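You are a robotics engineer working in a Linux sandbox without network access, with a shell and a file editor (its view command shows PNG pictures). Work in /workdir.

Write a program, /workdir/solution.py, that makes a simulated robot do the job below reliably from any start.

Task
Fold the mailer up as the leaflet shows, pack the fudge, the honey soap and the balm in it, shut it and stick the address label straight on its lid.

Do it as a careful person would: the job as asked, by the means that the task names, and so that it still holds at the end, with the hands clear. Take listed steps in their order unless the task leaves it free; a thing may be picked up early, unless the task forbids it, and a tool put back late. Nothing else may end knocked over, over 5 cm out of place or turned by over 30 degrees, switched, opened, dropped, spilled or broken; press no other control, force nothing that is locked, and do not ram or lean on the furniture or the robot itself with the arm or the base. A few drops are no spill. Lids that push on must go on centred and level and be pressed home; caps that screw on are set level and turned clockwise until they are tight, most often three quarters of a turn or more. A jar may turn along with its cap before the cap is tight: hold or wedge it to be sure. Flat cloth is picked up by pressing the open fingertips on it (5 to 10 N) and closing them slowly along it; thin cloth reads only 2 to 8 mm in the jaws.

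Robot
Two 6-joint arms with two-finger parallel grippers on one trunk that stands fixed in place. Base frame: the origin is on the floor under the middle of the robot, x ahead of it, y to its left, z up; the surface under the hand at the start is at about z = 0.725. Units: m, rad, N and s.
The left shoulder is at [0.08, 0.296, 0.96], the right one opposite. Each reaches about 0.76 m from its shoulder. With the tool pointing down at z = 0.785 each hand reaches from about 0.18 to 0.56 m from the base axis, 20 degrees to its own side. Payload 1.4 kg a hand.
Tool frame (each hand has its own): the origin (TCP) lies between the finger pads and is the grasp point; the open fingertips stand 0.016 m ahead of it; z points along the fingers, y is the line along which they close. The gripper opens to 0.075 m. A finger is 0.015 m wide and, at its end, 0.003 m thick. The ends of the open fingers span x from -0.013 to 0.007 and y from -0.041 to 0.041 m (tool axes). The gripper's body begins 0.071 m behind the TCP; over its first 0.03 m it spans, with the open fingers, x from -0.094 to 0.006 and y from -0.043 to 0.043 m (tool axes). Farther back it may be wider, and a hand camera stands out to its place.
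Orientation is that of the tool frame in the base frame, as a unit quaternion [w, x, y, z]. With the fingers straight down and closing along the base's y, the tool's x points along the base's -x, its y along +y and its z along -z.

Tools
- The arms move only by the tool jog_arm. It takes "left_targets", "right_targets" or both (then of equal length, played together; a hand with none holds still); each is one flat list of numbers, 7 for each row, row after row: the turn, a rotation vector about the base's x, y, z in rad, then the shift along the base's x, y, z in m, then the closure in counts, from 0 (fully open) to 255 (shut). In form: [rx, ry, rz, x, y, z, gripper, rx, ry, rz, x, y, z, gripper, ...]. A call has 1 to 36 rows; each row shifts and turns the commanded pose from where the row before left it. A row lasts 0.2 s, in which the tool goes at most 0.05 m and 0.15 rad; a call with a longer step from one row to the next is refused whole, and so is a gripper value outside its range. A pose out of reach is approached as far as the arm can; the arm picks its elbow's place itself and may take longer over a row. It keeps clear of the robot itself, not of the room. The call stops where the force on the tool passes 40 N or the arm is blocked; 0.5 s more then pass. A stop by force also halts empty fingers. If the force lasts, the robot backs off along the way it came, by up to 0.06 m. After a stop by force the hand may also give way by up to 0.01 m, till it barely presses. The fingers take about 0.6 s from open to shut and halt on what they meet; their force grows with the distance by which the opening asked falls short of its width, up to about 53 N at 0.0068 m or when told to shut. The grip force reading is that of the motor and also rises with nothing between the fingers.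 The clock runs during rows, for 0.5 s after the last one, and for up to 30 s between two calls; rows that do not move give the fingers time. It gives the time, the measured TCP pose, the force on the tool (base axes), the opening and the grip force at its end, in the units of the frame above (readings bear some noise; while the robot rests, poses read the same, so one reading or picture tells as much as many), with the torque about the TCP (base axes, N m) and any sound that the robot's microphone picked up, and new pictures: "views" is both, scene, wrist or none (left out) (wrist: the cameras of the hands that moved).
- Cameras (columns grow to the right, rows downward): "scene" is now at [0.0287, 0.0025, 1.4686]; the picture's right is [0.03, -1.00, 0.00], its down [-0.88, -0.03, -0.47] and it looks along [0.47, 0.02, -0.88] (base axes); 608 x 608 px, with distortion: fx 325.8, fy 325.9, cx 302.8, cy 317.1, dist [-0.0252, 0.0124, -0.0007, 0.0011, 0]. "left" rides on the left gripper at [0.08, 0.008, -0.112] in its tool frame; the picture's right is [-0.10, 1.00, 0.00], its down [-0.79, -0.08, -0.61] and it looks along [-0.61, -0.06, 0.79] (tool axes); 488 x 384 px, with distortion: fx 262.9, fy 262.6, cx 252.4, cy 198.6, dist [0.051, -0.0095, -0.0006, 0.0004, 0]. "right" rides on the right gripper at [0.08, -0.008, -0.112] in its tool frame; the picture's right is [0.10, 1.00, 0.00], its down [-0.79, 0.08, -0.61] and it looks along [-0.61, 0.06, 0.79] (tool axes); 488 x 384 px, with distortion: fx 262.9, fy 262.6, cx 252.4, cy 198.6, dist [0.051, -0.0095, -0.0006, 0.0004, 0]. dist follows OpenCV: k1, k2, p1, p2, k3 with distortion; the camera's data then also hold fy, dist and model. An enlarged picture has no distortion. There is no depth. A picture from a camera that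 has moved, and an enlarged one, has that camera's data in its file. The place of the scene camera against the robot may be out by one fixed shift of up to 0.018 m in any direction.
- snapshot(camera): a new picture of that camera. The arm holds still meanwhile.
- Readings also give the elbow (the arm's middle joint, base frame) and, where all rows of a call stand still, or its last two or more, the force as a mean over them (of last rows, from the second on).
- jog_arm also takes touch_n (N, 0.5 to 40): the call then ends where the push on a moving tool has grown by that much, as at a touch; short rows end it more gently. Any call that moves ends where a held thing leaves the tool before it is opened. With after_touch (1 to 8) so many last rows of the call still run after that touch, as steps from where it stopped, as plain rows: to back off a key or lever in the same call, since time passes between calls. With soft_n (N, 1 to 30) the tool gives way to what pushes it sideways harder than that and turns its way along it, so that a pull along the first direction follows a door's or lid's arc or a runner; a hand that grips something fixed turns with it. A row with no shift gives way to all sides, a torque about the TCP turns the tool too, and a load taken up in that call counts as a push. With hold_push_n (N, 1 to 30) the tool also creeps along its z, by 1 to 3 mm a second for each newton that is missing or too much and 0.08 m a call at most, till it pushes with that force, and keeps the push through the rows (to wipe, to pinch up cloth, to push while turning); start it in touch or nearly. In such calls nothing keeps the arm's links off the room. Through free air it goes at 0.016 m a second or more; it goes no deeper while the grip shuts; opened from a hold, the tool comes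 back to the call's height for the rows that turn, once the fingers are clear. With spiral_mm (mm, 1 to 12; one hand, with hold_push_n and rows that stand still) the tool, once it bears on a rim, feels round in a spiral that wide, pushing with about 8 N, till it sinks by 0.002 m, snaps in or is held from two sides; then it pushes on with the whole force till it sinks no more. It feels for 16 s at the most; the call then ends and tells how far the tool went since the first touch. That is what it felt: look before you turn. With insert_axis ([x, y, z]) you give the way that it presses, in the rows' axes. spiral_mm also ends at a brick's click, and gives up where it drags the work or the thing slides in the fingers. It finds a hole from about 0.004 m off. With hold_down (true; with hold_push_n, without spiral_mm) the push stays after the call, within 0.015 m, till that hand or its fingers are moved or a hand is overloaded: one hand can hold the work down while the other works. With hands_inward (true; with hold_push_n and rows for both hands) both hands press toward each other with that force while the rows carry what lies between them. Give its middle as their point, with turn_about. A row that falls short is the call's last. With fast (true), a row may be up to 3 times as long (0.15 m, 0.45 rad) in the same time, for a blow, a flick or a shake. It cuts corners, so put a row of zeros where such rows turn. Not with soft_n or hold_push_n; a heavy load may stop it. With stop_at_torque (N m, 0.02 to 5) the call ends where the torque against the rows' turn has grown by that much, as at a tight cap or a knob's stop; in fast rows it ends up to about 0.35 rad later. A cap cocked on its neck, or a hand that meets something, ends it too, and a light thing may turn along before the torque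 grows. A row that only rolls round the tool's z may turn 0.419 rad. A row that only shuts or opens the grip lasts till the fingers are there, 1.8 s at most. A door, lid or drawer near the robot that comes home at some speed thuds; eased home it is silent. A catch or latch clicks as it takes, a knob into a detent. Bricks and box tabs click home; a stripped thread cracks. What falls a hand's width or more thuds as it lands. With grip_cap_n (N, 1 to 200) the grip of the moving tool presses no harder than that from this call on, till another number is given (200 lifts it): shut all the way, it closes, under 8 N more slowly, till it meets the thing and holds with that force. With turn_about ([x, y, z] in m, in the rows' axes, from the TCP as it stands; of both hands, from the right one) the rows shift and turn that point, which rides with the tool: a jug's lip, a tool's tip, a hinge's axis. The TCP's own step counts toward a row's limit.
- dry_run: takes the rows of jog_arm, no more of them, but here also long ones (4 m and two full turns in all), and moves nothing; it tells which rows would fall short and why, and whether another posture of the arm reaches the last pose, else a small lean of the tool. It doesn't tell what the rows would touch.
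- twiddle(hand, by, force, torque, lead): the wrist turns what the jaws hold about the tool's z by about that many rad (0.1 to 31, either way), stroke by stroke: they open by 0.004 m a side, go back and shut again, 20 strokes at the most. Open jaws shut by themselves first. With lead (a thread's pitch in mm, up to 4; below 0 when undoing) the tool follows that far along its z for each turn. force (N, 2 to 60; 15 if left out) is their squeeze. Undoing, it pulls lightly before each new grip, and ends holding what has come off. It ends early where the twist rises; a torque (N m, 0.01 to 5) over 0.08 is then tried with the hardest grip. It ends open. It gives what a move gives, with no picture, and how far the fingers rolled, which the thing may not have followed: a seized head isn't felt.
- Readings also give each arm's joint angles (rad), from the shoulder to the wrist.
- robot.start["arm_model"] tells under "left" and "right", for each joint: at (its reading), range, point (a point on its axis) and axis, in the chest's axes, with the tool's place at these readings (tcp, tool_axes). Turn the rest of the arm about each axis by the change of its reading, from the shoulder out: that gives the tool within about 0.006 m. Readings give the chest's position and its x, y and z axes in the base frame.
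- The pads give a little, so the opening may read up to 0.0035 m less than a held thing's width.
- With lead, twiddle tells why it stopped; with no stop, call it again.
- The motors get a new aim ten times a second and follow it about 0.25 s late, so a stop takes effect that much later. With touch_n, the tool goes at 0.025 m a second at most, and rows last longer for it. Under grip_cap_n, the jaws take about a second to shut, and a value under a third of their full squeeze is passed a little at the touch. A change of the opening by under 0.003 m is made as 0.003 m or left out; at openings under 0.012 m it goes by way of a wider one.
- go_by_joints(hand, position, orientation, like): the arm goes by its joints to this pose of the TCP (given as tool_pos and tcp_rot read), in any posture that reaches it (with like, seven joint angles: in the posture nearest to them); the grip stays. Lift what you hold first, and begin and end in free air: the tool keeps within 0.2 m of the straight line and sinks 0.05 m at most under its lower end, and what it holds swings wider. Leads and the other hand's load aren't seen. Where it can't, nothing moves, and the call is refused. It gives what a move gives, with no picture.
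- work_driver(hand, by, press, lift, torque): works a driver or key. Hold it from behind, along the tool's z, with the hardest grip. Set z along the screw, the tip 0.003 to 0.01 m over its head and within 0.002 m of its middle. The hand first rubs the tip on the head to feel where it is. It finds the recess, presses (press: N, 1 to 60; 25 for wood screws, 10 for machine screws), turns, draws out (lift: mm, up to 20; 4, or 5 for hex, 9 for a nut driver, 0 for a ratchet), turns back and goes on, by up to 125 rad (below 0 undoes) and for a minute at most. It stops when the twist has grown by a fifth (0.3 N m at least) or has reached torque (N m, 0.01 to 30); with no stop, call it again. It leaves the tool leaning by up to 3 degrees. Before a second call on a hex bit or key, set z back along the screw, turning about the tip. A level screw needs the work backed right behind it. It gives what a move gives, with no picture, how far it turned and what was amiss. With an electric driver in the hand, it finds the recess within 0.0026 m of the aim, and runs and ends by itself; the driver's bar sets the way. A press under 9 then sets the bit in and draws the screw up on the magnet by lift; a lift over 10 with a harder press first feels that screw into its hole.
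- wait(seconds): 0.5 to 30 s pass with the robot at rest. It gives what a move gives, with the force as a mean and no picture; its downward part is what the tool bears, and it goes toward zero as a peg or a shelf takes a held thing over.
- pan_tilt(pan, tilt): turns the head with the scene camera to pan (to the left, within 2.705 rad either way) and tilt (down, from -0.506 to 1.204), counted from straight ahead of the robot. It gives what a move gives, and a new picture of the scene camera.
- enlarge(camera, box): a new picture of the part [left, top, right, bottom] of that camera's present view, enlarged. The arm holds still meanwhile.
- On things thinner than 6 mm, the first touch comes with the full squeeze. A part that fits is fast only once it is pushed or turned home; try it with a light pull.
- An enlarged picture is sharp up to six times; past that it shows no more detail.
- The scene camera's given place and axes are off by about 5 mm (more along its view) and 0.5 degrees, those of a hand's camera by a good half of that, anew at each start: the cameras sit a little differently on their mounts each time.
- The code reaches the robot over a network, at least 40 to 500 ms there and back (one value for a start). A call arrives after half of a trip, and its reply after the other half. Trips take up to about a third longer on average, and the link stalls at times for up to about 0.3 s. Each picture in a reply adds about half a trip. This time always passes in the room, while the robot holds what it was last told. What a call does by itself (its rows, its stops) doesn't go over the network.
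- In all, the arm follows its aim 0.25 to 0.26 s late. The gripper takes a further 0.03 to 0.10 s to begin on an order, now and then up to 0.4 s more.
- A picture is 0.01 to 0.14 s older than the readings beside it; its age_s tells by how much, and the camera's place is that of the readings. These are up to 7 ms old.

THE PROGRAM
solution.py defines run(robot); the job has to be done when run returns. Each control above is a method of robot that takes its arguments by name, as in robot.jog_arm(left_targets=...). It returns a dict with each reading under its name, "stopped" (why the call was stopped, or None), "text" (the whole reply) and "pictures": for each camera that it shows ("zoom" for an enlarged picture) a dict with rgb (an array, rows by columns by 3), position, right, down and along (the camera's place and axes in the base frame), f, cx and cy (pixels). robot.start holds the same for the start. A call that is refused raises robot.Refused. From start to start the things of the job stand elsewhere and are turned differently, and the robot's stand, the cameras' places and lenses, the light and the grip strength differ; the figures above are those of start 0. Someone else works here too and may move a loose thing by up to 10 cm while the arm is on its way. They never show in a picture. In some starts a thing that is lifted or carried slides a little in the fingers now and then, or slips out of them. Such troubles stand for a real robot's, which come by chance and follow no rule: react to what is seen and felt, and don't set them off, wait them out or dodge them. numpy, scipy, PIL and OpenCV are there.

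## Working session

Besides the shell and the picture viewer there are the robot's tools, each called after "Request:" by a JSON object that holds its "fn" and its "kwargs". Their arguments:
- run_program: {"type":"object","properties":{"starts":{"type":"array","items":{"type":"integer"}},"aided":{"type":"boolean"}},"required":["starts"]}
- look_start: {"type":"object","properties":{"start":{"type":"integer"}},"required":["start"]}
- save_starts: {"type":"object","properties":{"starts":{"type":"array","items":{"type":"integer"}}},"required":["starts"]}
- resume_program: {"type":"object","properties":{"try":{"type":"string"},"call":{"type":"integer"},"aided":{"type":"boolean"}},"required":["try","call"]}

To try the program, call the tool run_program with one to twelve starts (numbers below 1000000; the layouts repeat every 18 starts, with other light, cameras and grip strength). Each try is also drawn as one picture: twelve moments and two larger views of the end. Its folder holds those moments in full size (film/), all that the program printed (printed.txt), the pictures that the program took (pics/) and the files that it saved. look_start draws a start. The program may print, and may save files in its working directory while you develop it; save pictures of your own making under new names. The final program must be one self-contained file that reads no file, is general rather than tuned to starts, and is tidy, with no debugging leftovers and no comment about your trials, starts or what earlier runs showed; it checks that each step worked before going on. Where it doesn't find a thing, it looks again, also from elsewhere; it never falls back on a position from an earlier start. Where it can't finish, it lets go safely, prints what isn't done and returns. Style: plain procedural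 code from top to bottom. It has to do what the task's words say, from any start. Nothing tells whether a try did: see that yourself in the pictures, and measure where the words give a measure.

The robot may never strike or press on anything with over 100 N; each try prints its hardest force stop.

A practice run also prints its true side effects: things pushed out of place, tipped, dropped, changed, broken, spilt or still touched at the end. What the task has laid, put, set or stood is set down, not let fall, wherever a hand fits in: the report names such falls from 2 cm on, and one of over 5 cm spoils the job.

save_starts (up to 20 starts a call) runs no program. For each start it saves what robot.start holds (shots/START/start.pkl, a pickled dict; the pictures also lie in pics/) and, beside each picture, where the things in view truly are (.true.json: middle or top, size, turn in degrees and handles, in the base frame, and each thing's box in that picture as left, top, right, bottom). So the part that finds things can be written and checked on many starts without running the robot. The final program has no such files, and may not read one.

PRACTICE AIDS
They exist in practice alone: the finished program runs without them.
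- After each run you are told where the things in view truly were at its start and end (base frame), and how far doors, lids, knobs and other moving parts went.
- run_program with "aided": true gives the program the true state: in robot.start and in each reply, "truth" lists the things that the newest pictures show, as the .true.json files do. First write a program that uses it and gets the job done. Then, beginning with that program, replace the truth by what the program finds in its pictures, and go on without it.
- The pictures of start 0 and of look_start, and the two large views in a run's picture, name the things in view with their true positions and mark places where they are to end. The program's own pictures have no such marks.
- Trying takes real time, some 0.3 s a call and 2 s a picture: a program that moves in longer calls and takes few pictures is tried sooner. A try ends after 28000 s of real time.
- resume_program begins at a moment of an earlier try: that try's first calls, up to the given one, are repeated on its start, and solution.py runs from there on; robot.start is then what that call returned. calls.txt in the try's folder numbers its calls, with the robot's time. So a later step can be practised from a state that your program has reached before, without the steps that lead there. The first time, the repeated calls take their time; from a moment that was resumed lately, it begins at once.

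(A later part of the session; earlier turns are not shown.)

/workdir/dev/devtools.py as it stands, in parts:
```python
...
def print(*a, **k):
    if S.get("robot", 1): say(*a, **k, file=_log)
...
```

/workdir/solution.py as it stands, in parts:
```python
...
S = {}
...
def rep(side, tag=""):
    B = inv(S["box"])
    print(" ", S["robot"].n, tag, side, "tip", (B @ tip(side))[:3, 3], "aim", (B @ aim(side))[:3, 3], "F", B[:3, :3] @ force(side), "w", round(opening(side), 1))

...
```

View /workdir/pics/m.png

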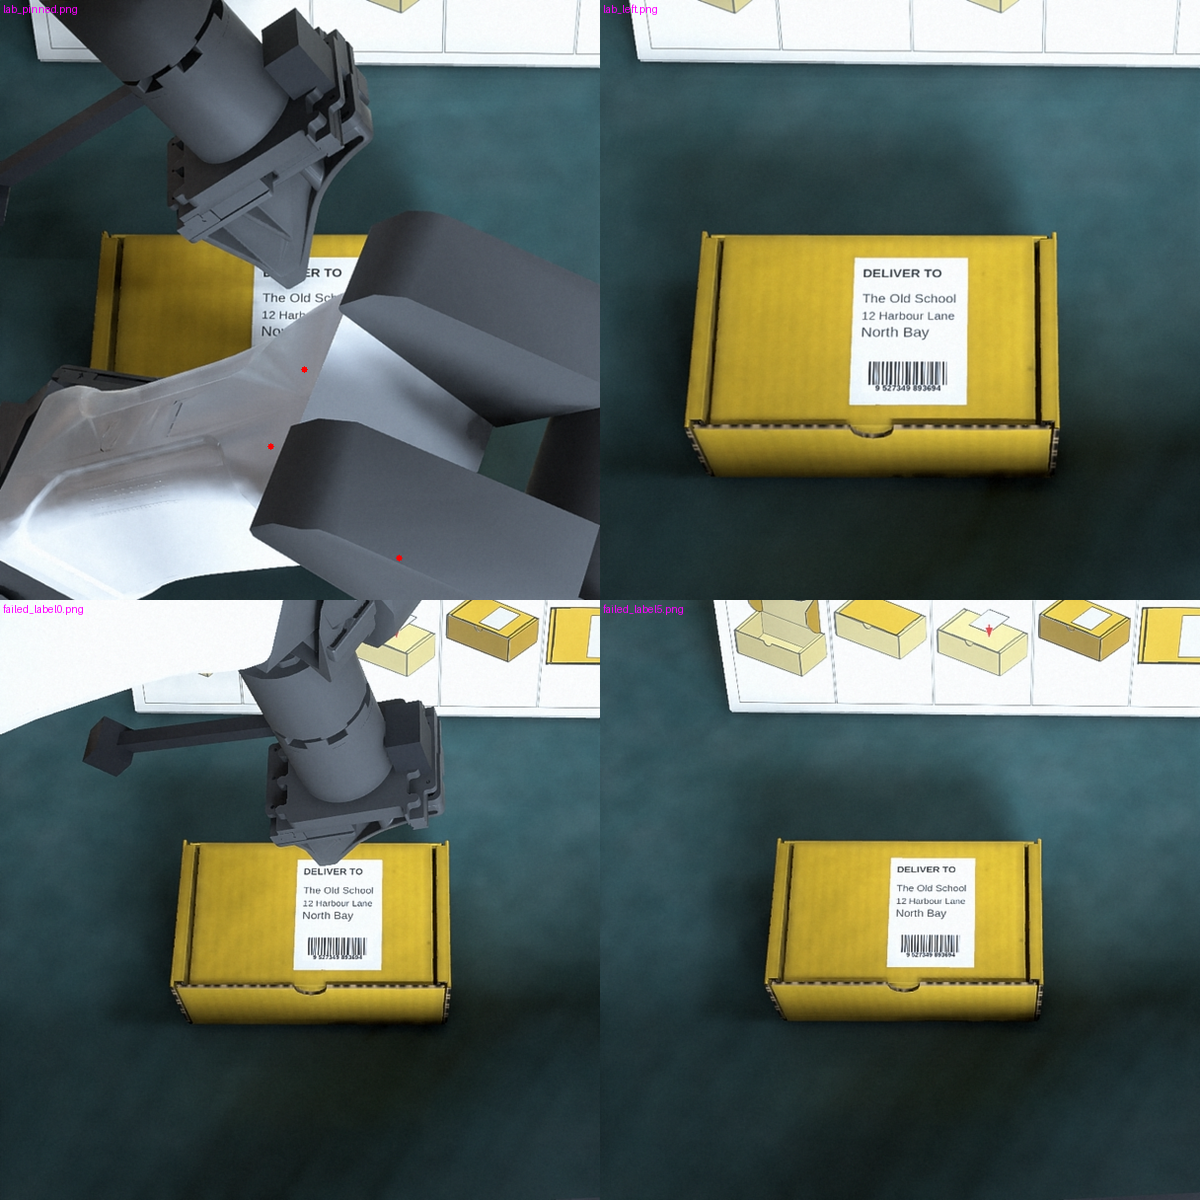

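```bash
cd /workdir; for d in runs/157_start* runs/153_start*; do python - "$d" <<'E'
import os,sys
d=sys.argv[1]
try:
    t=[os.path.getmtime(f'{d}/lab_{n}.png') for n in ('around','lifted','above','flat','pinned','left','pressed') if os.path.exists(f'{d}/lab_{n}.png')]
    print(d,[round(b-a) for a,b in zip(t,t[1:])])
except Exception as e: print(d,e)
E
done; grep "LAB" runs/157_start92/log.txt | cut -c1-200;  grep "LAB" runs/157_start94/log.txt | cut -c1-200; cat src/60_handling.py | cut -c1-200 | head -150
```

```text
runs/157_start85 [10, 9, 8, 10, 12, 25]
runs/157_start86 [7, 7, 7, 8, 10, 29]
runs/157_start87 [8, 10, 7, 10, 10, 22]
runs/157_start88 [8, 8, 8, 10, 10, 22]
runs/157_start89 [10, 6, 7, 13, 12, 22]
runs/157_start90 [9, 7, 7, 11, 12, 20]
runs/157_start91 [8, 6, 7, 9, 8, 18]
runs/157_start92 [10, 7, 9, 11, 10, 24]
runs/157_start93 [9, 9, 7, 9, 1231]
runs/157_start94 [7, 6, 7, 10, 9, 19]
runs/157_start95 [8, 7, 8, 10, 9, 28]
runs/157_start96 [9, 5, 7, 11, 10, 27]
runs/153_start73 [10, 9, 10, 12, 12, 30]
runs/153_start74 [6, 7, 6, 8, 10, 22]
runs/153_start75 [10, 9, 9, 12, 13, 32]
runs/153_start76 [9, 8, 9, 9, 8, 31]
runs/153_start77 []
runs/153_start78 [7, 6, 7, 11, 11, 30]
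runs/153_start79 [8, 9, 6, 8, 13, 26]
runs/153_start80 [8, 9, 7, 12, 11, 19]
runs/153_start81 [8, 6, 7, 8, 9, 30]
runs/153_start82 [6, 6, 8, 9, 9, 18]
runs/153_start83 []
runs/153_start84 [7, 12, 8, 10, 8, 23]
   LAB 667 around [-0.9  1.4  0. ] 55.9 (array([ -36.8, -334.4,   75.5]), -28, 0, [0.799, 0.801])
   LAB 669 bent [-0.8  0.3 -1.2] 55.9 (array([ -35.7, -335.3,   83.5]), -28, 0, [0.8, 0.816])
   LAB 671 shut [ 0.5 -0.2  3.6] 0.2 (array([ -33.6, -336.2,   85.5]), -28, 0, [0.8, 0.82])
   LAB 673 lifted [ 0.1  1.2 -1.4] 0.2 (array([ -42. , -330.7,  137.5]), -29, 49, [0.83, 0.894])
   LAB 678 above [-1.2 -3.6  0.6] 0.3 (array([  9.3, -18.4, 103.5]), 0, 41, [0.801, 0.855])
   LAB 683 flat [-0.3 -2.6  1.2] 0.2 (array([  1.3, -19. ,  75.5]), -1, 2, [0.79, 0.809])
   LAB 687 pinned [ 0.6 -0.8  0.5] 0.2 (array([  1.3, -19. ,  73.5]), -1, 3, [0.789, 0.807])
   LAB 695 left [ 1.9 -1.3  0.7] 8.5 (array([  0.3, -19. ,  64.5]), -1, 2, [0.787, 0.791])
   LAB 720 pressed [ 0.1 -1.1 -0.6] 8.5 (array([  0.3, -19. ,  64.5]), -1, 2, [0.787, 0.791])
   LAB 735 around [-0.7  0.7  1.8] 26.9 (array([ 165.9, -243.5,   75.5]), 34, 0, [0.799, 0.801])
   LAB 737 bent [ 1.3 -0.7 -3.5] 26.9 (array([ 165.9, -243.5,   78.5]), 34, 0, [0.8, 0.805])
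   LAB 739 shut [2.3 1.2 2.2] 0.2 (array([ 166.8, -243.4,   81.5]), 34, 0, [0.8, 0.811])
   LAB 741 lifted [ 2.7  1.  -2. ] 0.2 (array([ 164.1, -246.6,  142.5]), 34, 22, [0.851, 0.883])
   LAB 746 above [-1.5 -3.   2.4] 0.0 (array([  5.6, -18.6,  98.5]), 0, 32, [0.801, 0.846])
   LAB 751 flat [-0.8 -2.3  2.1] 0.0 (array([  0.8, -21. ,  73.5]), 1, 1, [0.79, 0.806])
   LAB 755 pinned [ 0.  -0.8  2.3] 0.0 (array([  0.8, -21. ,  73.5]), 1, 4, [0.79, 0.806])
   LAB 763 left [-0.2  0.7 -1.1] 8.3 (array([ -0.2, -21.1,  64.5]), 1, 2, [0.787, 0.791])
   LAB 785 pressed [0.5 0.5 0.7] 8.3 (array([ -0.2, -21.1,  64.5]), 1, 2, [0.787, 0.791])


# ---------------------------------------------------------------- ways of handling card

FINGERS = np.array([(x, y * np.interp(h, (0, 15, 28, 42, 58), (3, 5, 8, 13, 19)), -h) for h in range(0, 60, 2) for y in (-1, 1)
                    for x in np.linspace(7, -4 - 0.97 * h, 8)])


def on(name, angle, point):
    """Where a point given on the flat blank lies in the mailer's frame, when its panel is folded by this angle."""
    return apply(panel_pose(name, {**S["angles"], name: angle}), point)


def from_side(side, p, behind, above, spin=0.0):
    """The hand reaching in to p from its own side, its wrist swung by these angles towards the lid and upwards."""
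    sign = SIGN[side]
    return S["box"] @ hand(p, -sign * behind, 0, -sign * (90 - above)) @ turn(Z, sign * spin)


def touching(name, angle, point, T):
    """The shut hand, turned as T, with its tips at a point of a folded panel and backed off till it only touches the outside."""
    panel = S["box"] @ panel_pose(name, {**S["angles"], name: angle})
    T = pose(T, apply(panel, (*point, CARD / 2)))
    p = apply(inv(panel) @ T, FINGERS)
    outline = PANELS[name][3].astype(np.float32)
    over = np.array([cv2.pointPolygonTest(outline, (float(u), float(v)), False) >= 0 for u, v, _ in p])
    return shift(-panel[:3, 2] * np.max(p[over, 2])) @ T


def reached(side, T):
    q, short = solve(S[side], T, joints(side))
    expect(short < 8, f"the {side} hand cannot reach {np.round(T[:3, 3])}")
    return q


def expect_grip(side, width, slack, what):
    if S["robot"]:
        expect(abs(opening(side) - width) < slack, f"the {side} hand does not hold the {what} (it is {opening(side):.1f} mm open)")


def lead(side, T, width=None, steady=False, **options):
    """Goes to a pose against a load, ahead of it by as much as the soft joints are now behind.

    With steady, the other hand, which holds the mailer, makes up for what it has given way.
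    """
    other = OTHER[side]
    paths = {side: [(reached(side, T) + S[side]["aim"] - joints(side), S[side]["width"] if width is None else width)]}
    if steady:
        paths[other] = [S[other]["aim"] + S["steady"]["joints"] - joints(other)]
    move(paths, **{"speed": 80, **options})


def relax(side, *path):
    """Takes the load off both hands after a steadied push."""
    move({side: path, OTHER[side]: [S["steady"]["aim"]] * len(path)}, speed=60)


def loaded(side, T, push, point=(0, 0, 0)):
    """Joint aims that make the soft arm rest at T while a point of the hand pushes with this force (N)."""
    q = reached(side, T)
    now, points, axes = chain(S[side], q)
    return q + np.cross(axes, (apply(now, point) - points) / 1e3) @ push / STIFFNESS


def bear_down(side, spot, load, aside=0.0):
    """From a place without load just above a spot, presses down on it with about this force, and with another aside."""
    if not S["robot"]:
        return go(side, spot)
    free = force(side)[2]
    sink = load / 12 if load < 20 else 0.0
    go(side, loaded(side, up(-sink, spot), aside - 0.8 * load * Z), speed=40, settle=2)
    if load > 20: print("   bear", load, round(force(side)[2] - free, 1))  #D
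    for _ in range(4):
        missing = load - (force(side)[2] - free)
        if abs(missing) < 1.5 + 0.1 * load:
            break
        go(side, up(-np.clip(missing / 4, -2, 3), aim(side)), speed=20, settle=2)


def hold(side, spot, load, aside=0.0):
    """Presses the shut fingers on a spot of the mailer, which follows them as far as they slide."""
    travel({side: up(80, spot)}, 0.0)
    go(side, up(6, spot), settle=1)
    bear_down(side, spot, load, aside)
    S["box"] = shift((tip(side) - spot)[:3, 3] * (1, 1, 0)) @ S["box"]


def ease_off(*sides, rise=60):
    """Lets the arms' springs relax and lifts the hands."""
    move({side: [up(2, tip(side)), up(10, tip(side))] for side in sides}, speed=50)
    move({side: [up(rise, aim(side))] for side in sides}, speed=200)


def is_shut():
    return S["angles"].get("lid", 0.0) > 70


def drag(goal, spots):
    """Slides the mailer over the table under the fingertips, set down at these spots (u, v, yaw and pitch of a left hand)."""
    w = HEIGHT if is_shut() else CARD
    spots = {side: S["box"] @ hand((u, SIGN[side] * v, w), SIGN[side] * yaw, pitch) for side, (u, v, yaw, pitch) in spots.items()}
    travel({side: up(90, spot) for side, spot in spots.items()}, 0.0)
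    move({side: [up(6, spot)] for side, spot in spots.items()}, settle=1)
    for side, spot in spots.items():
        bear_down(side, spot, 9)
    ends = {side: goal @ inv(S["box"]) @ tip(side) for side in spots}
    for _ in range(3 if S["robot"] else 1):
        move({side: [shift((end - tip(side))[:3, 3] * (1, 1, 0)) @ aim(side)] for side, end in ends.items()}, speed=60, settle=1)
    ease_off(*spots)
    S["box"] = blend(S["box"], goal, 0.85)


def bring(goal):
    """Drags the mailer to a place, round whatever stands in its way."""
    def sweep(via):
        for A, B in ((S["box"], via), (via, goal)):
            for s in (0.2, 0.4, 0.6, 0.8):
                mind(blend(A, B, s))

    if is_shut():
        choices = list(itertools.product((0,), (70, 55), (-75, -90, -45), (30, 40, 20)))
    elif "front" in S["angles"]:
        choices = list(itertools.product((-5,), (175, 155, 200), (-90, -75), (14, 30)))
    elif S["angles"]:
        choices = list(itertools.product((-5,), (125, 175, 70), (-90, -75), (14, 0, 30)))
    else:
        choices = list(itertools.product((30, -30), (125, 175, 70), (0, -45, -90, 45), (14, 0, 30)))
    for _ in range(6):
        far, angle = gap(S["box"], goal)
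        if far < 8 and angle < 3:
            return
        vias = [goal] + [via for via in (pose(goal, S["box"][:3, 3]), pose(S["box"], goal[:3, 3])) if angle > 8 and far > 20]
        via, spots = min(vias, key=lambda via: rehearse(lambda: sweep(via))[0] + 10 * (via is not goal)), {}
        for side in SIDES:
            spots[side] = least_cramped(choices, lambda spot: drag(via, {**spots, side: spot}))
        print("  drag", spots, via is goal, rehearse(lambda: sweep(via))[0], rehearse(lambda: drag(via, spots))[0])  #D
        drag(via, spots)
        park(*SIDES)
        locate_mailer()
        show(); truth()  #D
    expect(gap(S["box"], goal)[0] < 15, "the mailer did not slide where it should")


def take_handle(side):
    """Pinches the raised front wall, stands it upright and holds the mailer down by it."""
    def grip(angle):
        return S["box"] @ turn(Y, angle - 90, (-56.5, 0, CARD / 2)) @ hand((-56.5, SIGN[side] * 38, 27), -SIGN[side] * 90, 33)

    G = grip(S["angles"]["front"])
    travel({side: up(40, G @ shift(0, 0, -45))}, 36.0)
```

```bash
cd /workdir; for d in runs/157_start* runs/153_start*; do echo -n "$(tail -1 $d/calls.txt | cut -d' ' -f1,2); "; done; echo; sed -n 12,30p runs/157_start93/log.txt | cut -c1-200; cat src/50_start.py | cut -c1-180; grep -n "def retreat" -A28 src/*.py | cut -c1-200
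```

```text
663 1255.6; 696 1144.0; 780 1362.8; 706 1211.4; 662 1188.6; 680 1285.8; 774 1490.8; 722 1529.4; 745 1300.4; 787 1469.7; 876 1748.9; 812 1569.3; 729 1645.2; 714 1189.1; 812 1643.5; 690 1382.6; 663 1237.0; 778 1455.1; 688 1248.5; 726 1432.5; 835 1755.7; 697 1267.9; 100 162.9; 712 1262.7; 
   [SHORT] 46 right row 11 (row 11: the arm would meet the robot's body; short by 0.004 m and 0.122 rad)
right 12 [ 1.   0.1  0.  -1.4  1.1  2.9 -0.2 -0.5  0.1] [-2.6 -3.1 -2.3] [-1.4 -0.2 -7.6]
   look 0.0008 False
   blank [0.4 0. ]
cpu 4.3 MARK calibrate call 61 t 82.5
  place [315.7 -15.3   3. ] 0.0 staying 746.4 72 []
   hover fudge 0.69 [-1.7  0.4 -0.3] 0 pitch 20 comfort 15
   [stop] 68 stopped in row 4 (left hand): the held thing left the tool; the commanded pose is now the measured one
Could not make room: stopped in row 4 (left hand): the held thing left the tool; the commanded pose is now the measured one.
T 69  box[273, -121, 726],-97,0
   look 0.0008 False
  SEEN stock [ 273.2 -119.4] -6.0 
T 78  box[273, -121, 726],-97,0
  place [315.7 -15.3   3. ] 0.0 staying 729.0 72 []
   found fudge [423.3 141.3] 97 0.93
   hover fudge 0.68 [-0.4  0.3 -1.7] 0 pitch 20 comfort 15
   drawbacks 120 [32. 21.] 65
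   aside fudge [360. 300.] 0
  drag {'left': (30, 125, 0, 0), 'right': (30, 125, 0, 0)} True 0.0 0.0


# ---------------------------------------------------------------- getting ready

def find(name):
    """Looks for a thing, if need be with the head turned and with the nearer hand's camera, and notes the room it takes."""
    side = "right" if name == "label" else "left"
    T = spot_thing(snapshot("scene"), name)
    for x, y, z, yaw, pitch, pan in ((180, 600, 1060, 30, 35, 0.3), (430, 330, 930, 0, 0, -0.2), (280, 340, 930, 30, 0, 0.5)):
        if T is None:
            travel({side: hand((x, SIGN[side] * y, z), SIGN[side] * yaw, pitch)})
            T = spot_thing(turned_head(SIGN[side] * pan), name)
            turned_head(0)
        if T is None:
            T = spot_thing(snapshot(side), name)
    expect(T is not None, f"the {name} was not found")
    quality, closer = fit_thing(close_up(apply(T, shape_of(name)), 20), name, T, (4, 2, 1, 0.4))
    T = closer if quality > 0.5 else T
    if name == "label":
        T = T @ turn(Z, wrap(heading(T), 180) - heading(T))
        S["things"].update(feeder=block(T @ shift(39, 0, 0), 116, 120, 75), label=block(T @ shift(-30, 0, 66), 25, 60, 9))
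    else:
        S["things"][name] = block(T, *GOODS[name][:2], 18)
    S["seen"][name] = T
    print("   found", name, T[:2, 3], round(heading(T)), round(quality, 2))  #D
    return T


def turned_head(pan):
    S["reply"] = S["robot"].pan_tilt(pan=S["head"][0] + pan, tilt=S["head"][1])
    return view_of(S["reply"]["pictures"]["scene"], "scene")


def begin(robot):
    """Parks the arms and finds everything. The flat blank sets the frame in which all is measured."""
    S.update(robot=robot, reply=robot.start, head=robot.start["head pan, tilt"], scene=np.eye(4), angles={}, firm=set(), things={}, seen={},
             clicks=0, inside=set(), way=None, **{side: read_arm(robot.start, side) for side in SIDES})
    move({side: [(park_pose(side), 0.0)] for side in SIDES}, speed=220)
    for _ in range(3):
        S["overview"] = snapshot("scene")
        S["box"] = search_blank(S["overview"])
        if S["box"] is not None:
            view = close_up(apply(S["box"], edge_points(RIM)[0]), 15)
            if found := locate_camera(view, S["box"], (20, 12, 8, 5, 3, 3)):
                break
    else:
        raise Failed("the flat mailer was not found")
    S["scene"], S["overview"]["pose"] = found[0] @ inv(view["pose"]), found[0]
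    survey_table(S["overview"])
    for name in (*GOODS, "label"):
        find(name)


VIEWS = [(0, 0, 0), (-60, 0, 0), (-110, 0, 0), (-90, 0, 35), (-40, -30, 0), (0, 0, -45), (0, 30, 0), (0, 0, 40), (50, 0, -35), (70, 0, 0),
         (40, -25, 0), (0, 15, -20)]


def calibrate(side, views):
    """Looks at the flat blank from these yaws, pitches and rolls, to learn where the hand truly is."""
    arm, sign = S[side], SIGN[side]
    tree, blank, known = cKDTree(np.vstack(list(S["things"].values()))), S["box"], (list(arm["views"]), arm["error"])
    for yaw, pitch, roll in views:
        eye = hand((0, 0, 0), sign * yaw, pitch, sign * roll) @ arm["eye"]
        for (u, v), far in itertools.product(((20, 30), (110, 40), (0, 110), (-30, 0)), (260, 300, 220, 340)):
            T = pose(eye, apply(S["box"], (u, sign * v, 0)) - far * eye[:3, :3] @ unit((0, -0.25, 1))) @ inv(arm["eye"])
            q = posture(side, T) if T[2, 3] > TABLE + 100 else None
            if q is not None and ease(side, q) > 4 and room(side, q, 0.0, tree) > 35:
                travel({side: T}, 0.0)
                view = snapshot(side)
                if found := locate_camera(view, S["box"]):
                    arm["views"].append((view["joints"], *found))
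                    fit_arm(side)
                break
    print(side, len(arm["views"]), np.round(np.degrees(arm["error"][:9]), 2), np.round(arm["error"][9:12], 1), np.round(arm["error"][15:], 1))  #D
    park(side)
    locate_mailer()
    print("   blank", np.round(gap(blank, S["box"]), 1))  #D
    if max(gap(blank, S["box"])) > 3:
        arm["views"], arm["error"] = known
        raise Failed("the mailer has been moved")
    S["box"] = blank
    expect(len(arm["views"]) >= 4, f"the {side} hand's camera did not make out the mailer")
src/60_handling.py:207:def retreat():
src/60_handling.py-208-    """Lets go gently and takes both hands away. A good that is still held goes back where it came from."""
src/60_handling.py-209-    if S["left"]["load"] and opening("left") > 40:
src/60_handling.py-210-        go("left", pose(tip("left"), (*tip("left")[:2, 3], TABLE + 110)))
src/60_handling.py-211-        travel({"left": up(40, S["picked"])})
src/60_handling.py-212-        go("left", S["picked"], speed=60, settle=1)
src/60_handling.py-213-    S["left"]["load"], S["right"]["load"] = [], []
src/60_handling.py-214-    away = [side for side in SIDES if gap(tip(side), park_pose(side))[0] > 30]
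src/60_handling.py-215-    for side in away:
src/60_handling.py-216-        go(side, tip(side), speed=40)
src/60_handling.py-217-        go(side, min(OPEN, opening(side) + 18) if opening(side) > 1 else S[side]["width"], grip_cap_n=200, settle=1)
src/60_handling.py-218-        q = solve(S[side], aim(side) @ shift(0, 0, -35))[0]
src/60_handling.py-219-        go(side, q, solve(S[side], up(60, true_tip(S[side], q)), q)[0], speed=80)
src/60_handling.py-220-    park(*SIDES)
```

```bash
cd /workdir; cat src/78_pack.py | cut -c1-200; grep -n "Could\|grip\|aside" runs/153_start75/log.txt | cut -c1-200 | head -30
```

```text
# ---------------------------------------------------------------- the goods

GOODS = {  # length and width; across the mailer, where it comes down and where it ends; its lean and yaw there; the hand's pitches
    "fudge": (90, 48, -46, -46, -12, 0, (30, 26, 34)), "soap": (70, 45, 15, 15, 0, 0, (30, 26, 34)), "balm": (49, 49, 53, 46.5, 0, -90, (12, 5))}


def gripping(T, pitch):
    return T @ hand((0, 0, 7), 0, pitch)


def all_but(name):
    return cKDTree(np.vstack([mailer_points(S["box"], S["angles"]), *(points for other, points in S["things"].items() if other != name)]))


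def best_grasp(name, pitches):
    """How comfortable the left hand's best grasp across a good is, the good's pose facing that way, and the hand's pitch."""
    T, tree, found = S["seen"][name], all_but(name), []
    for (k, pitch), yaw in itertools.product(enumerate(pitches), range(0, 360, 30 if name == "balm" else 180)):
        G = gripping(T @ turn(Z, yaw), pitch)
        qs = [posture("left", P) for P in (G, G @ shift(0, 0, -60), up(45, G))]
        if all(q is not None for q in qs):
            found.append((min(15, *(min(ease("left", q), room("left", q, OPEN, tree) + 5) for q in qs)) - 0.5 * k, T @ turn(Z, yaw), pitch))
    return max(found, key=lambda grasp: grasp[0], default=(-100, T, 0))


def lay_flat(name):
    """Tips a good that is seen standing on its edge over, print up if there is room, and tells whether it did."""
    T, standing = S["seen"][name], f"{name} on edge"
    if standing not in THINGS:
        return False
    view = close_up(apply(T, shape_of(name)), 20)
    quality, edge = fit_thing(view, standing, T)
    print("   on edge", name, round(quality, 2), round(fit_thing(view, name, T)[0], 2), edge[:2, 3], round(heading(edge)))  #D
    if quality < max(0.5, fit_thing(view, name, T)[0] + 0.15):
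        return False
    S["seen"][name], S["things"][name] = edge, block(edge, GOODS[name][0], 18, GOODS[name][1])
    (_, edge, pitch), others = best_grasp(name, (20, 10, 30, 0, 40)), all_but(name)
    near = np.sign(apply(inv(edge), view["pose"][:3, 3])[1])
    face = from_above(view, colour(view, "white"), edge @ shift(0, 9 * near, 23) @ turn(X, 90), np.arange(-28, 29), np.arange(-14, 15))
    printed = near if face.mean() > 0.02 else -near
    way = max((-printed, printed), key=lambda s: min(35, others.query(apply(edge, (0, 45 * s, 9)))[0]))
    before, after = (gripping(edge @ shift(0, way * v, 28), pitch) for v in (-28, 12))
    travel({"left": up(50, before)}, 0.0)
    go("left", before, speed=80, settle=1)
    go("left", after, up(50, after), speed=30)
    park("left")
    return True


def nudge(name):
    """Pushes a good that cannot be gripped where it lies some way towards the middle of the left arm's reach."""
    def stroke(way):
        d = apply(turn(Z, way[0]), unit((vec(400, 330, 0) - middle) * (1, 1, 0)))
        behind = np.max((middle - points) @ d) + 20
        before, after = (hand(middle + s * d + 8 * Z, np.degrees(np.arctan2(dy, dx)), way[1]) for s in (-behind, 75 - behind))
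        if not S["robot"]:
            cramp(others.query(np.vstack([points + 30 * d, points + 65 * d]))[0].min(), 30)
        travel({"left": up(40, before)}, 24.0)
        go("left", before, speed=80, settle=1)
        go("left", after, speed=40, settle=1)
        go("left", up(50, shift(-10 * d) @ after), speed=80)

    middle, others, points = S["seen"][name][:3, 3], all_but(name), S["things"].pop(name)
    dx, dy, _ = middle - S["left"]["point"][0]
    way = least_cramped(list(itertools.product((0, 25, -25, 50, -50, 75, -75), (20, 30, 40, 0, -25))), stroke)
    print("   nudge", name, way, rehearse(lambda: stroke(way))[0])  #D
    S["things"][name] = points
    stroke(way)
    park("left")


def pick_up(name, pitches):
    """Grips a good gently and lifts it a little. Gives the hand's pitch."""
    length, width = GOODS[name][:2]
    for _ in range(5):
        comfort, T, pitch = best_grasp(name, pitches)
        if comfort < -3:
            nudge(name)
            find(name)
            continue
        travel({"left": gripping(T, pitch) @ shift(0, 0, -60)}, OPEN)
        quality, seen = fit_thing(snapshot("left"), name, T, (4, 2, 1, 0.4))
        print("   hover", name, round(quality, 2), (inv(T) @ seen)[:3, 3], round(gap(T, seen)[1]), "pitch", pitch, "comfort", round(comfort))  #D
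        if quality > 0.45 and gap(T, seen)[0] < 15:
            break
        park("left")
        moved = np.linalg.norm(find(name)[:3, 3] - T[:3, 3])
        if lay_flat(name):
            find(name)
        elif moved < 4:
            seen = T
            travel({"left": gripping(T, pitch) @ shift(0, 0, -60)}, OPEN)
            break
    else:
        raise Failed(f"the {name} is out of reach or not where it was seen")
    S["picked"] = G = gripping(up(np.clip(TABLE - seen[2, 3], -6, 6) / 2, seen), pitch)
    go("left", G, speed=100, settle=1)
    go("left", width + 12.0)
    go("left", 0.0, grip_cap_n=6, settle=4)
    expect_grip("left", width - 0.5, 3.5, name)
    del S["things"][name]
    S["left"]["load"] = [(*apply(inv(gripping(np.eye(4), pitch)), (x * (length - width) / 2, 0, 9)), width / 2 + 3) for x in (-1, 1)]
    go("left", up(45, G), speed=100, settle=1)
    expect_grip("left", width - 0.5, 3.5, name)
    return pitch


def let_go(name):
    expect_grip("left", GOODS[name][1] - 0.5, 3.5, name)
    S["left"]["load"] = []
    go("left", GOODS[name][1] + 4.0, grip_cap_n=200, settle=1)


def out_of_the_way(points):
    """How far these points lie from where the mailer and the arms are to go: now, and later."""
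    tree = cKDTree(points)
    return [(tree.query(balls[:, :3], distance_upper_bound=70)[0] - balls[:, 3]).min(initial=np.inf) for balls in (S["busy"], S["later"])]


def set_aside(name):
    """Moves a good to a free place from which it is easily packed."""
    def drawbacks(T):
        points = block(T, length, width, 18)
        lack = np.maximum(0, vec(45, 24, 24, 80) - [others.query(points)[0].min(), *out_of_the_way(points), on_top(T[:2, 3])])
        return np.linalg.norm(T[:2, 3] - S["seen"][name][:2, 3] - (0, 60)) + lack ** 2 @ (2, 4, 0.3, 1)

    length, width = GOODS[name][:2]
    pitch = pick_up(name, (20, 10, 30, 0, 40, 50, -15, -30))
    others = all_but(name)
    spots = [lying(*spot) for spot in itertools.product(range(210, 600, 30), range(240, 680, 30), (0, 45, -45, 90)) if on_top(spot) > 55]
    for T in sorted(spots, key=drawbacks):
        if min(leeway("left", gripping(up(h, T), p)) for p in (pitch, GOODS[name][6][0]) for h in (0, 60)) > 8:
            break
    points = block(T, length, width, 18)
    print("   drawbacks", round(drawbacks(T)), np.round(out_of_the_way(points)), round(others.query(points)[0].min()))  #D
    expect(others.query(points)[0].min() > 15 and drawbacks(T) < 4000, f"there is no free place for the {name}")
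    G = gripping(T, pitch)
    travel({"left": up(45, G)})
    go("left", up(1, G), speed=60, settle=1)
    let_go(name)
    go("left", (G @ shift(0, 0, -60), OPEN))
    S["seen"][name], S["things"][name] = T, points
    print("   aside", name, T[:2, 3], round(heading(T)))  #D
    park("left")


def packed(name, v, w):
    """The pose of a good in the mailer, this far to the left and this high above the floor."""
    _, width, _, _, lean, yaw, _ = GOODS[name]
    return S["box"] @ shift(6, v, CARD + w + width / 2 * np.sin(np.radians(abs(lean)))) @ turn(X, lean) @ turn(Z, yaw)


def over_tray():
    for name, (_, _, start, _, _, _, pitches) in GOODS.items():
        travel({"left": gripping(packed(name, start, 95), pitches[0])}, 48.0)
        go("left", gripping(packed(name, start, 2), pitches[0]))


def seen_inside(name, v):
    """Where (u, v) in the mailer a good lies that should be about this far to the left. The card casts more or less yellow light on it."""
    def fitted(gains):
        balanced, tint = {**view, "rgb": view["rgb"] * np.float32(gains)}, THINGS[name][0]
        colour(balanced, tint)
        cv2.fillConvexPoly(balanced[tint], cv2.convexHull(project(view, corners("front", S["box"], S["angles"])).astype(np.int32)), np.nan)
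        return fit_thing(balanced, name, S["box"] @ shift(4, v, CARD), (6, 4, 2, 1, 0.4))

    view = close_up(apply(S["box"], [(u, v, 30) for u in (-60, 60) for v in (-95, 95)]))
    quality, T = max(map(fitted, ((1, 1, 1), (0.95, 1, 1.17), (0.9, 1, 1.35), (0.85, 1, 1.55))), key=lambda found: found[0])
    print("   inside", name, round(quality, 2), (inv(S["box"]) @ T)[:2, 3], round(heading(inv(S["box"]) @ T)))  #D
    expect(quality > 0.33, f"the {name} is not seen in its place")
    return apply(inv(S["box"]), T[:3, 3])[:2]


def set_down(name, held):
    """Slides the held good to its place on the floor and leaves it there."""
    end = GOODS[name][3]
    lead("left", packed(name, end, 2) @ held, speed=30, settle=1)
    st("down", "left")  #D
    let_go(name)
    S["inside"].add(name)
    go("left", aim("left") @ shift(0, 0, -20), packed(name, end, 95) @ held, speed=80)


def close_up_to_fudge():
    """Pushes the soap against the fudge, which leaves room for the balm."""
    def pusher(v, w):
        return S["box"] @ hand((5, v, CARD + w), 0, 30)

    go("left", (pusher(50, 95), 0.0), pusher(50, 8), speed=100, settle=1)
    lead("left", pusher(50, 8), settle=1)
    for _ in range(2):
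        lead("left", pusher(27.5, 8), speed=40, settle=1)
    go("left", pusher(40, 10), pusher(40, 95), speed=100)


def put_right(name):
    """Looks where a packed good lies, and shifts it if a wing or the tuck flap would come down on it."""
    length, width, _, end, _, _, pitches = GOODS[name]
    held = gripping(np.eye(4), pitches[0])
    for tries in range(3):
        park("left")
        look_at_mailer()
        u, v = seen_inside(name, 0 if name == "soap" else end)
        goods(name)  #D
        if name == "soap" or (u - length / 2 > -47 and abs(end) - 5 < abs(v) < 74.5 - width / 2):
            return
        expect(tries < 2, f"the {name} lies in the lid's way")
        there = shift((u - 5) * S["box"][:3, 0]) @ packed(name, v, 0) @ held
        travel({"left": up(95, there)}, width + 10.0)
        go("left", up(25, there), speed=80, settle=1)
        lead("left", there, speed=50, settle=1)
        go("left", 0.0, grip_cap_n=6, settle=4)
        set_down(name, held)


def put_in(name):
    """Sets a good down in its place in the mailer, after a look at how it sits in the hand."""
    _, width, start, _, _, _, pitches = GOODS[name]
    find(name)
    if best_grasp(name, pitches)[0] < 3:
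        set_aside(name)
    held = gripping(np.eye(4), pick_up(name, pitches))
    travel({"left": packed(name, start, 95) @ held})
    expect_grip("left", width - 0.5, 3.5, name)
    if name != "balm":
        quality, seen = fit_thing(snapshot("left"), name, tip("left") @ inv(held), (4, 2, 1, 0.4))
        along, _, rise = (held @ inv(tip("left")) @ seen)[:3, 3]
        print("   in hand", name, round(quality, 2), (held @ inv(tip("left")) @ seen)[:3, 3]); goods("held")  #D
        held = shift(-along, 0, -np.clip(rise, -3, 3) / 2) @ held if quality > 0.4 else held
    go("left", packed(name, start, 80) @ held, packed(name, start, 30) @ held, speed=80, settle=1)
    for w in (30, 2):
        lead("left", packed(name, start, w) @ held, speed=40, settle=1)
    set_down(name, held)
    if name == "soap":
        close_up_to_fudge()
19:   aside soap [300. 300.] 90
22:Could not make room: stopped in row 4 (left hand): the held thing left the tool; the commanded pose is now the measured one.
31:Could not make room: stopped in row 4 (left hand): the held thing left the tool; the commanded pose is now the measured one.
41:Could not make room: stopped in row 17 (left hand): the held thing left the tool; the commanded pose is now the measured one.
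118:   aside fudge [480. 390.] 0
121:   aside soap [270. 360.] 90
```

```bash
cd /workdir; cat dev/e.sh | head -20; dev/e.sh <<'E'
rep('''def move(paths, speed=150.0, settle=0, **options):''','''def jog(**arguments):
    """Sends rows to the robot. A call that the controller breaks off counts as stopped, and later ones are kept short."""
    try:
        return S["robot"].jog_arm(**arguments)
    except S["robot"].Refused as why:
        S["rows"] = 12
        return {**S["robot"].wait(seconds=0.5), "stopped": str(why)}


def move(paths, speed=150.0, settle=0, **options):''')
rep('''np.ceil(left / 36)''','''np.ceil(left / S["rows"])''')
rep('''S["robot"].jog_arm(**options, **{side''','''jog(**options, **{side''')
rep('''clicks=0, inside=set(),''','''rows=36, clicks=0, inside=set(),''')
E
python dev/build.py final; wc -l solution.py; awk 'length>150' solution.py | cut -c1-100; grep -n "DEBUG\|#D\|imwrite\|truth\|traceback\|pickle" solution.py | cut -c1-150; head -40 solution.py | cut -c1-160; grep -n "jog_arm" solution.py | cut -c1-150
```

```text
#!/bin/bash
# e.sh < edits : runs an edit script
(echo "import sys; sys.path.insert(0,'/workdir/dev'); from ed import *"; cat) | python -
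2287 solution.py
"""Fold a roll-end mailer, pack it, shut it and label it.

Poses are 4x4 matrices. Lengths are in millimetres and angles in degrees, except at the robot's interface.
The mailer's frame lies under the middle of its floor: u towards the lid, v to the left, w up.
"""
import contextlib
import itertools
import re

import cv2
import numpy as np
from scipy.ndimage import map_coordinates
from scipy.spatial import cKDTree

SIDES = ("left", "right")
SIGN = {"left": 1, "right": -1}
OTHER = {"left": "right", "right": "left"}
TABLE = 725.0
TIP = 16.0
OPEN = 75.0
JOINTS = [0, 1, 3, 4, 5, 6]
STIFFNESS = np.array([500, 500, 350, 18, 13, 11.0])
X, Y, Z = np.eye(3)
S = {}


class Failed(Exception):
    """A step did not work."""


def expect(condition, complaint):
    if not condition:
        raise Failed(complaint)


# ---------------------------------------------------------------- geometry

def vec(*a):
    return np.array(a, float)

274:        return S["robot"].jog_arm(**arguments)
```

Request:
{"fn": "run_program", "kwargs": {"starts": [200,201,202,203,204,205,206,207,208,209,210,211]}}

```text
start 200: the program ran to its end; ended at 1406 s after 789 calls; force stops 0; side effects: none; picture: runs/158_start200/film.png
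truly, at the start (base frame, m): mailer middle [0.371, -0.03, 0.726], turned -70.0 degrees; fudge middle [0.318, 0.319, 0.734], turned 156.0 degrees; mailer inside top [0.375, -0.029, 0.728], turned -70.0 degrees; honey soap middle [0.419, 0.416, 0.734], turned 41.0 degrees; balm middle [0.516, 0.304, 0.734], turned -77.0 degrees; address label middle [0.325, -0.293, 0.8], turned -122.0 degrees; mailer front wall middle [0.289, -0.06, 0.726], turned to 0.0 degrees (shut 90.0, open 0.0); mailer left front ear middle [0.251, 0.048, 0.726], turned to -0.0 degrees (shut 90.0, open 0.0); mailer left outer wall middle [0.329, 0.087, 0.726], turned to -0.0 degrees (shut 90.0, open 0.0); mailer left wall top middle [0.317, 0.12, 0.726], turned to 0.0 degrees (shut 90.0, open 0.0); mailer right front ear middle [0.329, -0.168, 0.726], turned to -0.0 degrees (shut 90.0, open 0.0); mailer left inner wall middle [0.305, 0.152, 0.726], turned to 0.0 degrees (shut 90.0, open 0.0); mailer back wall middle [0.454, 0.0, 0.726], turned to -0.0 degrees (shut 90.0, open 0.0); mailer left back ear middle [0.414, 0.107, 0.726], turned to 0.0 degrees (shut 90.0, open 0.0); mailer right outer wall middle [0.414, -0.148, 0.726], turned to -0.0 degrees (shut 90.0, open 0.0); mailer right wall top middle [0.426, -0.181, 0.726], turned to 0.0 degrees (shut 90.0, open 0.0)
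truly, at the end (base frame, m): mailer middle [0.385, 0.036, 0.726], turned -96.0 degrees; balm middle [0.397, 0.085, 0.737], turned -126.0 degrees; address label middle [0.377, 0.015, 0.789], turned -97.0 degrees; label feeder middle [0.359, -0.315, 0.762], turned -122.0 degrees; mailer left wall top middle [0.395, 0.126, 0.79], turned to 87.3 degrees (shut 90.0, open 0.0); mailer left front ear middle [0.363, 0.129, 0.757], turned to 89.5 degrees (shut 90.0, open 0.0); mailer left outer wall middle [0.395, 0.129, 0.758], turned to 89.6 degrees (shut 90.0, open 0.0); mailer left inner wall middle [0.394, 0.122, 0.759], turned to 92.1 degrees (shut 90.0, open 0.0); mailer left lid wing middle [0.395, 0.115, 0.764], turned to 95.7 degrees (shut 90.0, open 0.0)
truly, parts that move: mailer front wall turns from 90 (shut) to 0 (open) degrees: 0 at the start, 0 to 137 on the way, 89.3 at the end; mailer left front ear turns from 90 (shut) to 0 (open) degrees: -0 at the start, -4.5 to 149.1 on the way, 89.5 at the end; mailer left outer wall turns from 90 (shut) to 0 (open) degrees: -0 at the start, -0 to 90.5 on the way, 89.6 at the end; mailer left wall top turns from 90 (shut) to 0 (open) degrees: 0 at the start, -0.4 to 97.3 on the way, 87.3 at the end; mailer right front ear turns from 90 (shut) to 0 (open) degrees: -0 at the start, -4.5 to 150.2 on the way, 89.5 at the end; mailer left inner wall turns from 90 (shut) to 0 (open) degrees: 0 at the start, 0 to 113.7 on the way, 92.1 at the end; mailer back wall turns from 90 (shut) to 0 (open) degrees: -0 at the start, -0.1 to 152.2 on the way, 91.1 at the end; mailer left back ear turns from 90 (shut) to 0 (open) degrees: 0 at the start, -42.1 to 149.1 on the way, 89.5 at the end
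The mailer is folded, packed, shut and labelled.

start 201: the program ran to its end; ended at 1204 s after 722 calls; force stops 0; side effects: none; picture: runs/158_start201/film.png
truly, at the start (base frame, m): mailer middle [0.273, -0.121, 0.726], turned -97.0 degrees; fudge middle [0.429, 0.136, 0.734], turned -81.0 degrees; mailer inside top [0.277, -0.121, 0.728], turned -97.0 degrees; honey soap middle [0.207, 0.241, 0.734], turned 128.0 degrees; balm middle [0.36, 0.41, 0.734], turned 176.0 degrees; address label middle [0.34, -0.417, 0.8], turned -118.0 degrees; mailer back wall middle [0.36, -0.131, 0.726], turned to -0.0 degrees (shut 90.0, open 0.0); mailer lid middle [0.446, -0.141, 0.726], turned to -0.0 degrees (shut 90.0, open 0.0); mailer right back ear middle [0.345, -0.245, 0.726], turned to 0.0 degrees (shut 90.0, open 0.0); mailer left inner wall middle [0.296, 0.072, 0.726], turned to 0.0 degrees (shut 90.0, open 0.0); mailer left back ear middle [0.372, -0.017, 0.726], turned to 0.0 degrees (shut 90.0, open 0.0); mailer right lid wing middle [0.434, -0.246, 0.726], turned to 0.0 degrees (shut 90.0, open 0.0); mailer left lid wing middle [0.459, -0.037, 0.726], turned to 0.0 degrees (shut 90.0, open 0.0); mailer left wall top middle [0.292, 0.038, 0.726], turned to 0.0 degrees (shut 90.0, open 0.0); mailer right outer wall middle [0.258, -0.245, 0.726], turned to -0.0 degrees (shut 90.0, open 0.0); mailer tuck flap middle [0.528, -0.151, 0.726], turned to -0.0 degrees (shut 90.0, open 0.0)
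truly, at the end (base frame, m): mailer middle [0.389, 0.038, 0.726], turned -95.0 degrees; balm middle [0.399, 0.086, 0.737], turned 81.0 degrees; address label middle [0.386, 0.02, 0.789], turned -95.0 degrees; label feeder middle [0.376, -0.436, 0.762], turned -118.0 degrees; mailer left wall top middle [0.398, 0.128, 0.79], turned to 88.2 degrees (shut 90.0, open 0.0); mailer left front ear middle [0.366, 0.131, 0.757], turned to 89.5 degrees (shut 90.0, open 0.0); mailer left outer wall middle [0.398, 0.131, 0.758], turned to 89.6 degrees (shut 90.0, open 0.0); mailer left inner wall middle [0.397, 0.124, 0.759], turned to 91.1 degrees (shut 90.0, open 0.0); mailer left lid wing middle [0.398, 0.118, 0.764], turned to 95.0 degrees (shut 90.0, open 0.0)
truly, parts that move: mailer back wall turns from 90 (shut) to 0 (open) degrees: -0 at the start, -0.1 to 152.7 on the way, 91.1 at the end; mailer lid turns from 90 (shut) to 0 (open) degrees: -0 at the start, -50.8 to 91.3 on the way, 91.3 at the end; mailer right back ear turns from 90 (shut) to 0 (open) degrees: 0 at the start, -27.6 to 149.7 on the way, 89.5 at the end; mailer left inner wall turns from 90 (shut) to 0 (open) degrees: 0 at the start, 0 to 110.3 on the way, 91.1 at the end; mailer left back ear turns from 90 (shut) to 0 (open) degrees: 0 at the start, -43.8 to 149.6 on the way, 89.5 at the end; mailer right lid wing turns from 90 (shut) to 0 (open) degrees: 0 at the start, -1.3 to 161.9 on the way, 94.1 at the end; mailer left lid wing turns from 90 (shut) to 0 (open) degrees: 0 at the start, 0 to 162.2 on the way, 95 at the end; mailer left wall top turns from 90 (shut) to 0 (open) degrees: 0 at the start, -0.3 to 98 on the way, 88.2 at the end
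Could not make room: the left hand does not hold the fudge (it is 0.0 mm open).
The mailer is folded, packed, shut and labelled.

start 202: the program ran to its end; ended at 1239 s after 660 calls; force stops 0; side effects: none; picture: runs/158_start202/film.png
truly, at the start (base frame, m): mailer middle [0.419, 0.044, 0.726], turned -95.0 degrees; fudge middle [0.51, 0.509, 0.734], turned 154.0 degrees; mailer inside top [0.423, 0.043, 0.728], turned -95.0 degrees; honey soap middle [0.604, 0.284, 0.734], turned 11.0 degrees; balm middle [0.405, 0.397, 0.734], turned 102.0 degrees; address label middle [0.572, -0.241, 0.8], turned -61.0 degrees; mailer right front ear middle [0.323, -0.063, 0.726], turned to -0.0 degrees (shut 90.0, open 0.0); mailer front wall middle [0.332, 0.051, 0.726], turned to 0.0 degrees (shut 90.0, open 0.0); mailer right outer wall middle [0.408, -0.081, 0.726], turned to -0.0 degrees (shut 90.0, open 0.0); mailer right wall top middle [0.405, -0.115, 0.726], turned to 0.0 degrees (shut 90.0, open 0.0); mailer left front ear middle [0.342, 0.166, 0.726], turned to -0.0 degrees (shut 90.0, open 0.0); mailer right inner wall middle [0.403, -0.15, 0.726], turned to 0.0 degrees (shut 90.0, open 0.0); mailer left inner wall middle [0.435, 0.237, 0.726], turned to 0.0 degrees (shut 90.0, open 0.0); mailer left wall top middle [0.432, 0.203, 0.726], turned to 0.0 degrees (shut 90.0, open 0.0); mailer left outer wall middle [0.43, 0.168, 0.726], turned to -0.0 degrees (shut 90.0, open 0.0); mailer right back ear middle [0.496, -0.078, 0.726], turned to 0.0 degrees (shut 90.0, open 0.0)
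truly, at the end (base frame, m): mailer middle [0.394, 0.051, 0.726], turned -92.0 degrees; balm middle [0.404, 0.1, 0.737], turned 8.0 degrees; address label middle [0.394, 0.034, 0.789], turned -91.0 degrees; mailer left wall top middle [0.397, 0.142, 0.79], turned to 88.2 degrees (shut 90.0, open 0.0); mailer left front ear middle [0.366, 0.143, 0.757], turned to 89.5 degrees (shut 90.0, open 0.0); mailer left outer wall middle [0.397, 0.145, 0.758], turned to 89.6 degrees (shut 90.0, open 0.0); mailer left inner wall middle [0.397, 0.138, 0.759], turned to 91.2 degrees (shut 90.0, open 0.0); mailer left lid wing middle [0.398, 0.133, 0.764], turned to 90.9 degrees (shut 90.0, open 0.0)
truly, parts that move: mailer right front ear turns from 90 (shut) to 0 (open) degrees: -0 at the start, -16.6 to 149.7 on the way, 89.5 at the end; mailer front wall turns from 90 (shut) to 0 (open) degrees: 0 at the start, 0 to 142.4 on the way, 89.3 at the end; mailer right outer wall turns from 90 (shut) to 0 (open) degrees: -0 at the start, -0 to 90.4 on the way, 89.6 at the end; mailer right wall top turns from 90 (shut) to 0 (open) degrees: 0 at the start, 0 to 99.4 on the way, 91.5 at the end; mailer left front ear turns from 90 (shut) to 0 (open) degrees: -0 at the start, -16.6 to 151.2 on the way, 89.5 at the end; mailer right inner wall turns from 90 (shut) to 0 (open) degrees: 0 at the start, 0 to 105.3 on the way, 87.8 at the end; mailer left inner wall turns from 90 (shut) to 0 (open) degrees: 0 at the start, 0 to 114.7 on the way, 91.2 at the end; mailer left wall top turns from 90 (shut) to 0 (open) degrees: 0 at the start, 0 to 98.9 on the way, 88.2 at the end
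The mailer is folded, packed, shut and labelled.

start 203: the program ran to its end; ended at 1282 s after 753 calls; force stops 0; side effects: none; picture: runs/158_start203/film.png
truly, at the start (base frame, m): mailer middle [0.306, -0.028, 0.726], turned -120.0 degrees; fudge middle [0.445, 0.267, 0.734], turned 16.0 degrees; mailer inside top [0.309, -0.03, 0.728], turned -120.0 degrees; honey soap middle [0.288, 0.272, 0.734], turned 141.0 degrees; balm middle [0.5, 0.152, 0.734], turned 79.0 degrees; address label middle [0.359, -0.339, 0.8], turned -110.0 degrees; mailer left inner wall middle [0.403, 0.14, 0.726], turned to 0.0 degrees (shut 90.0, open 0.0); mailer left wall top middle [0.386, 0.11, 0.726], turned to 0.0 degrees (shut 90.0, open 0.0); mailer left outer wall middle [0.368, 0.08, 0.726], turned to -0.0 degrees (shut 90.0, open 0.0); mailer left front ear middle [0.288, 0.115, 0.726], turned to -0.0 degrees (shut 90.0, open 0.0); mailer back wall middle [0.382, -0.072, 0.726], turned to -0.0 degrees (shut 90.0, open 0.0); mailer right back ear middle [0.323, -0.171, 0.726], turned to 0.0 degrees (shut 90.0, open 0.0); mailer right outer wall middle [0.243, -0.137, 0.726], turned to -0.0 degrees (shut 90.0, open 0.0); mailer right wall top middle [0.226, -0.167, 0.726], turned to 0.0 degrees (shut 90.0, open 0.0); mailer left back ear middle [0.438, 0.028, 0.726], turned to 0.0 degrees (shut 90.0, open 0.0); mailer right lid wing middle [0.404, -0.207, 0.726], turned to 0.0 degrees (shut 90.0, open 0.0)
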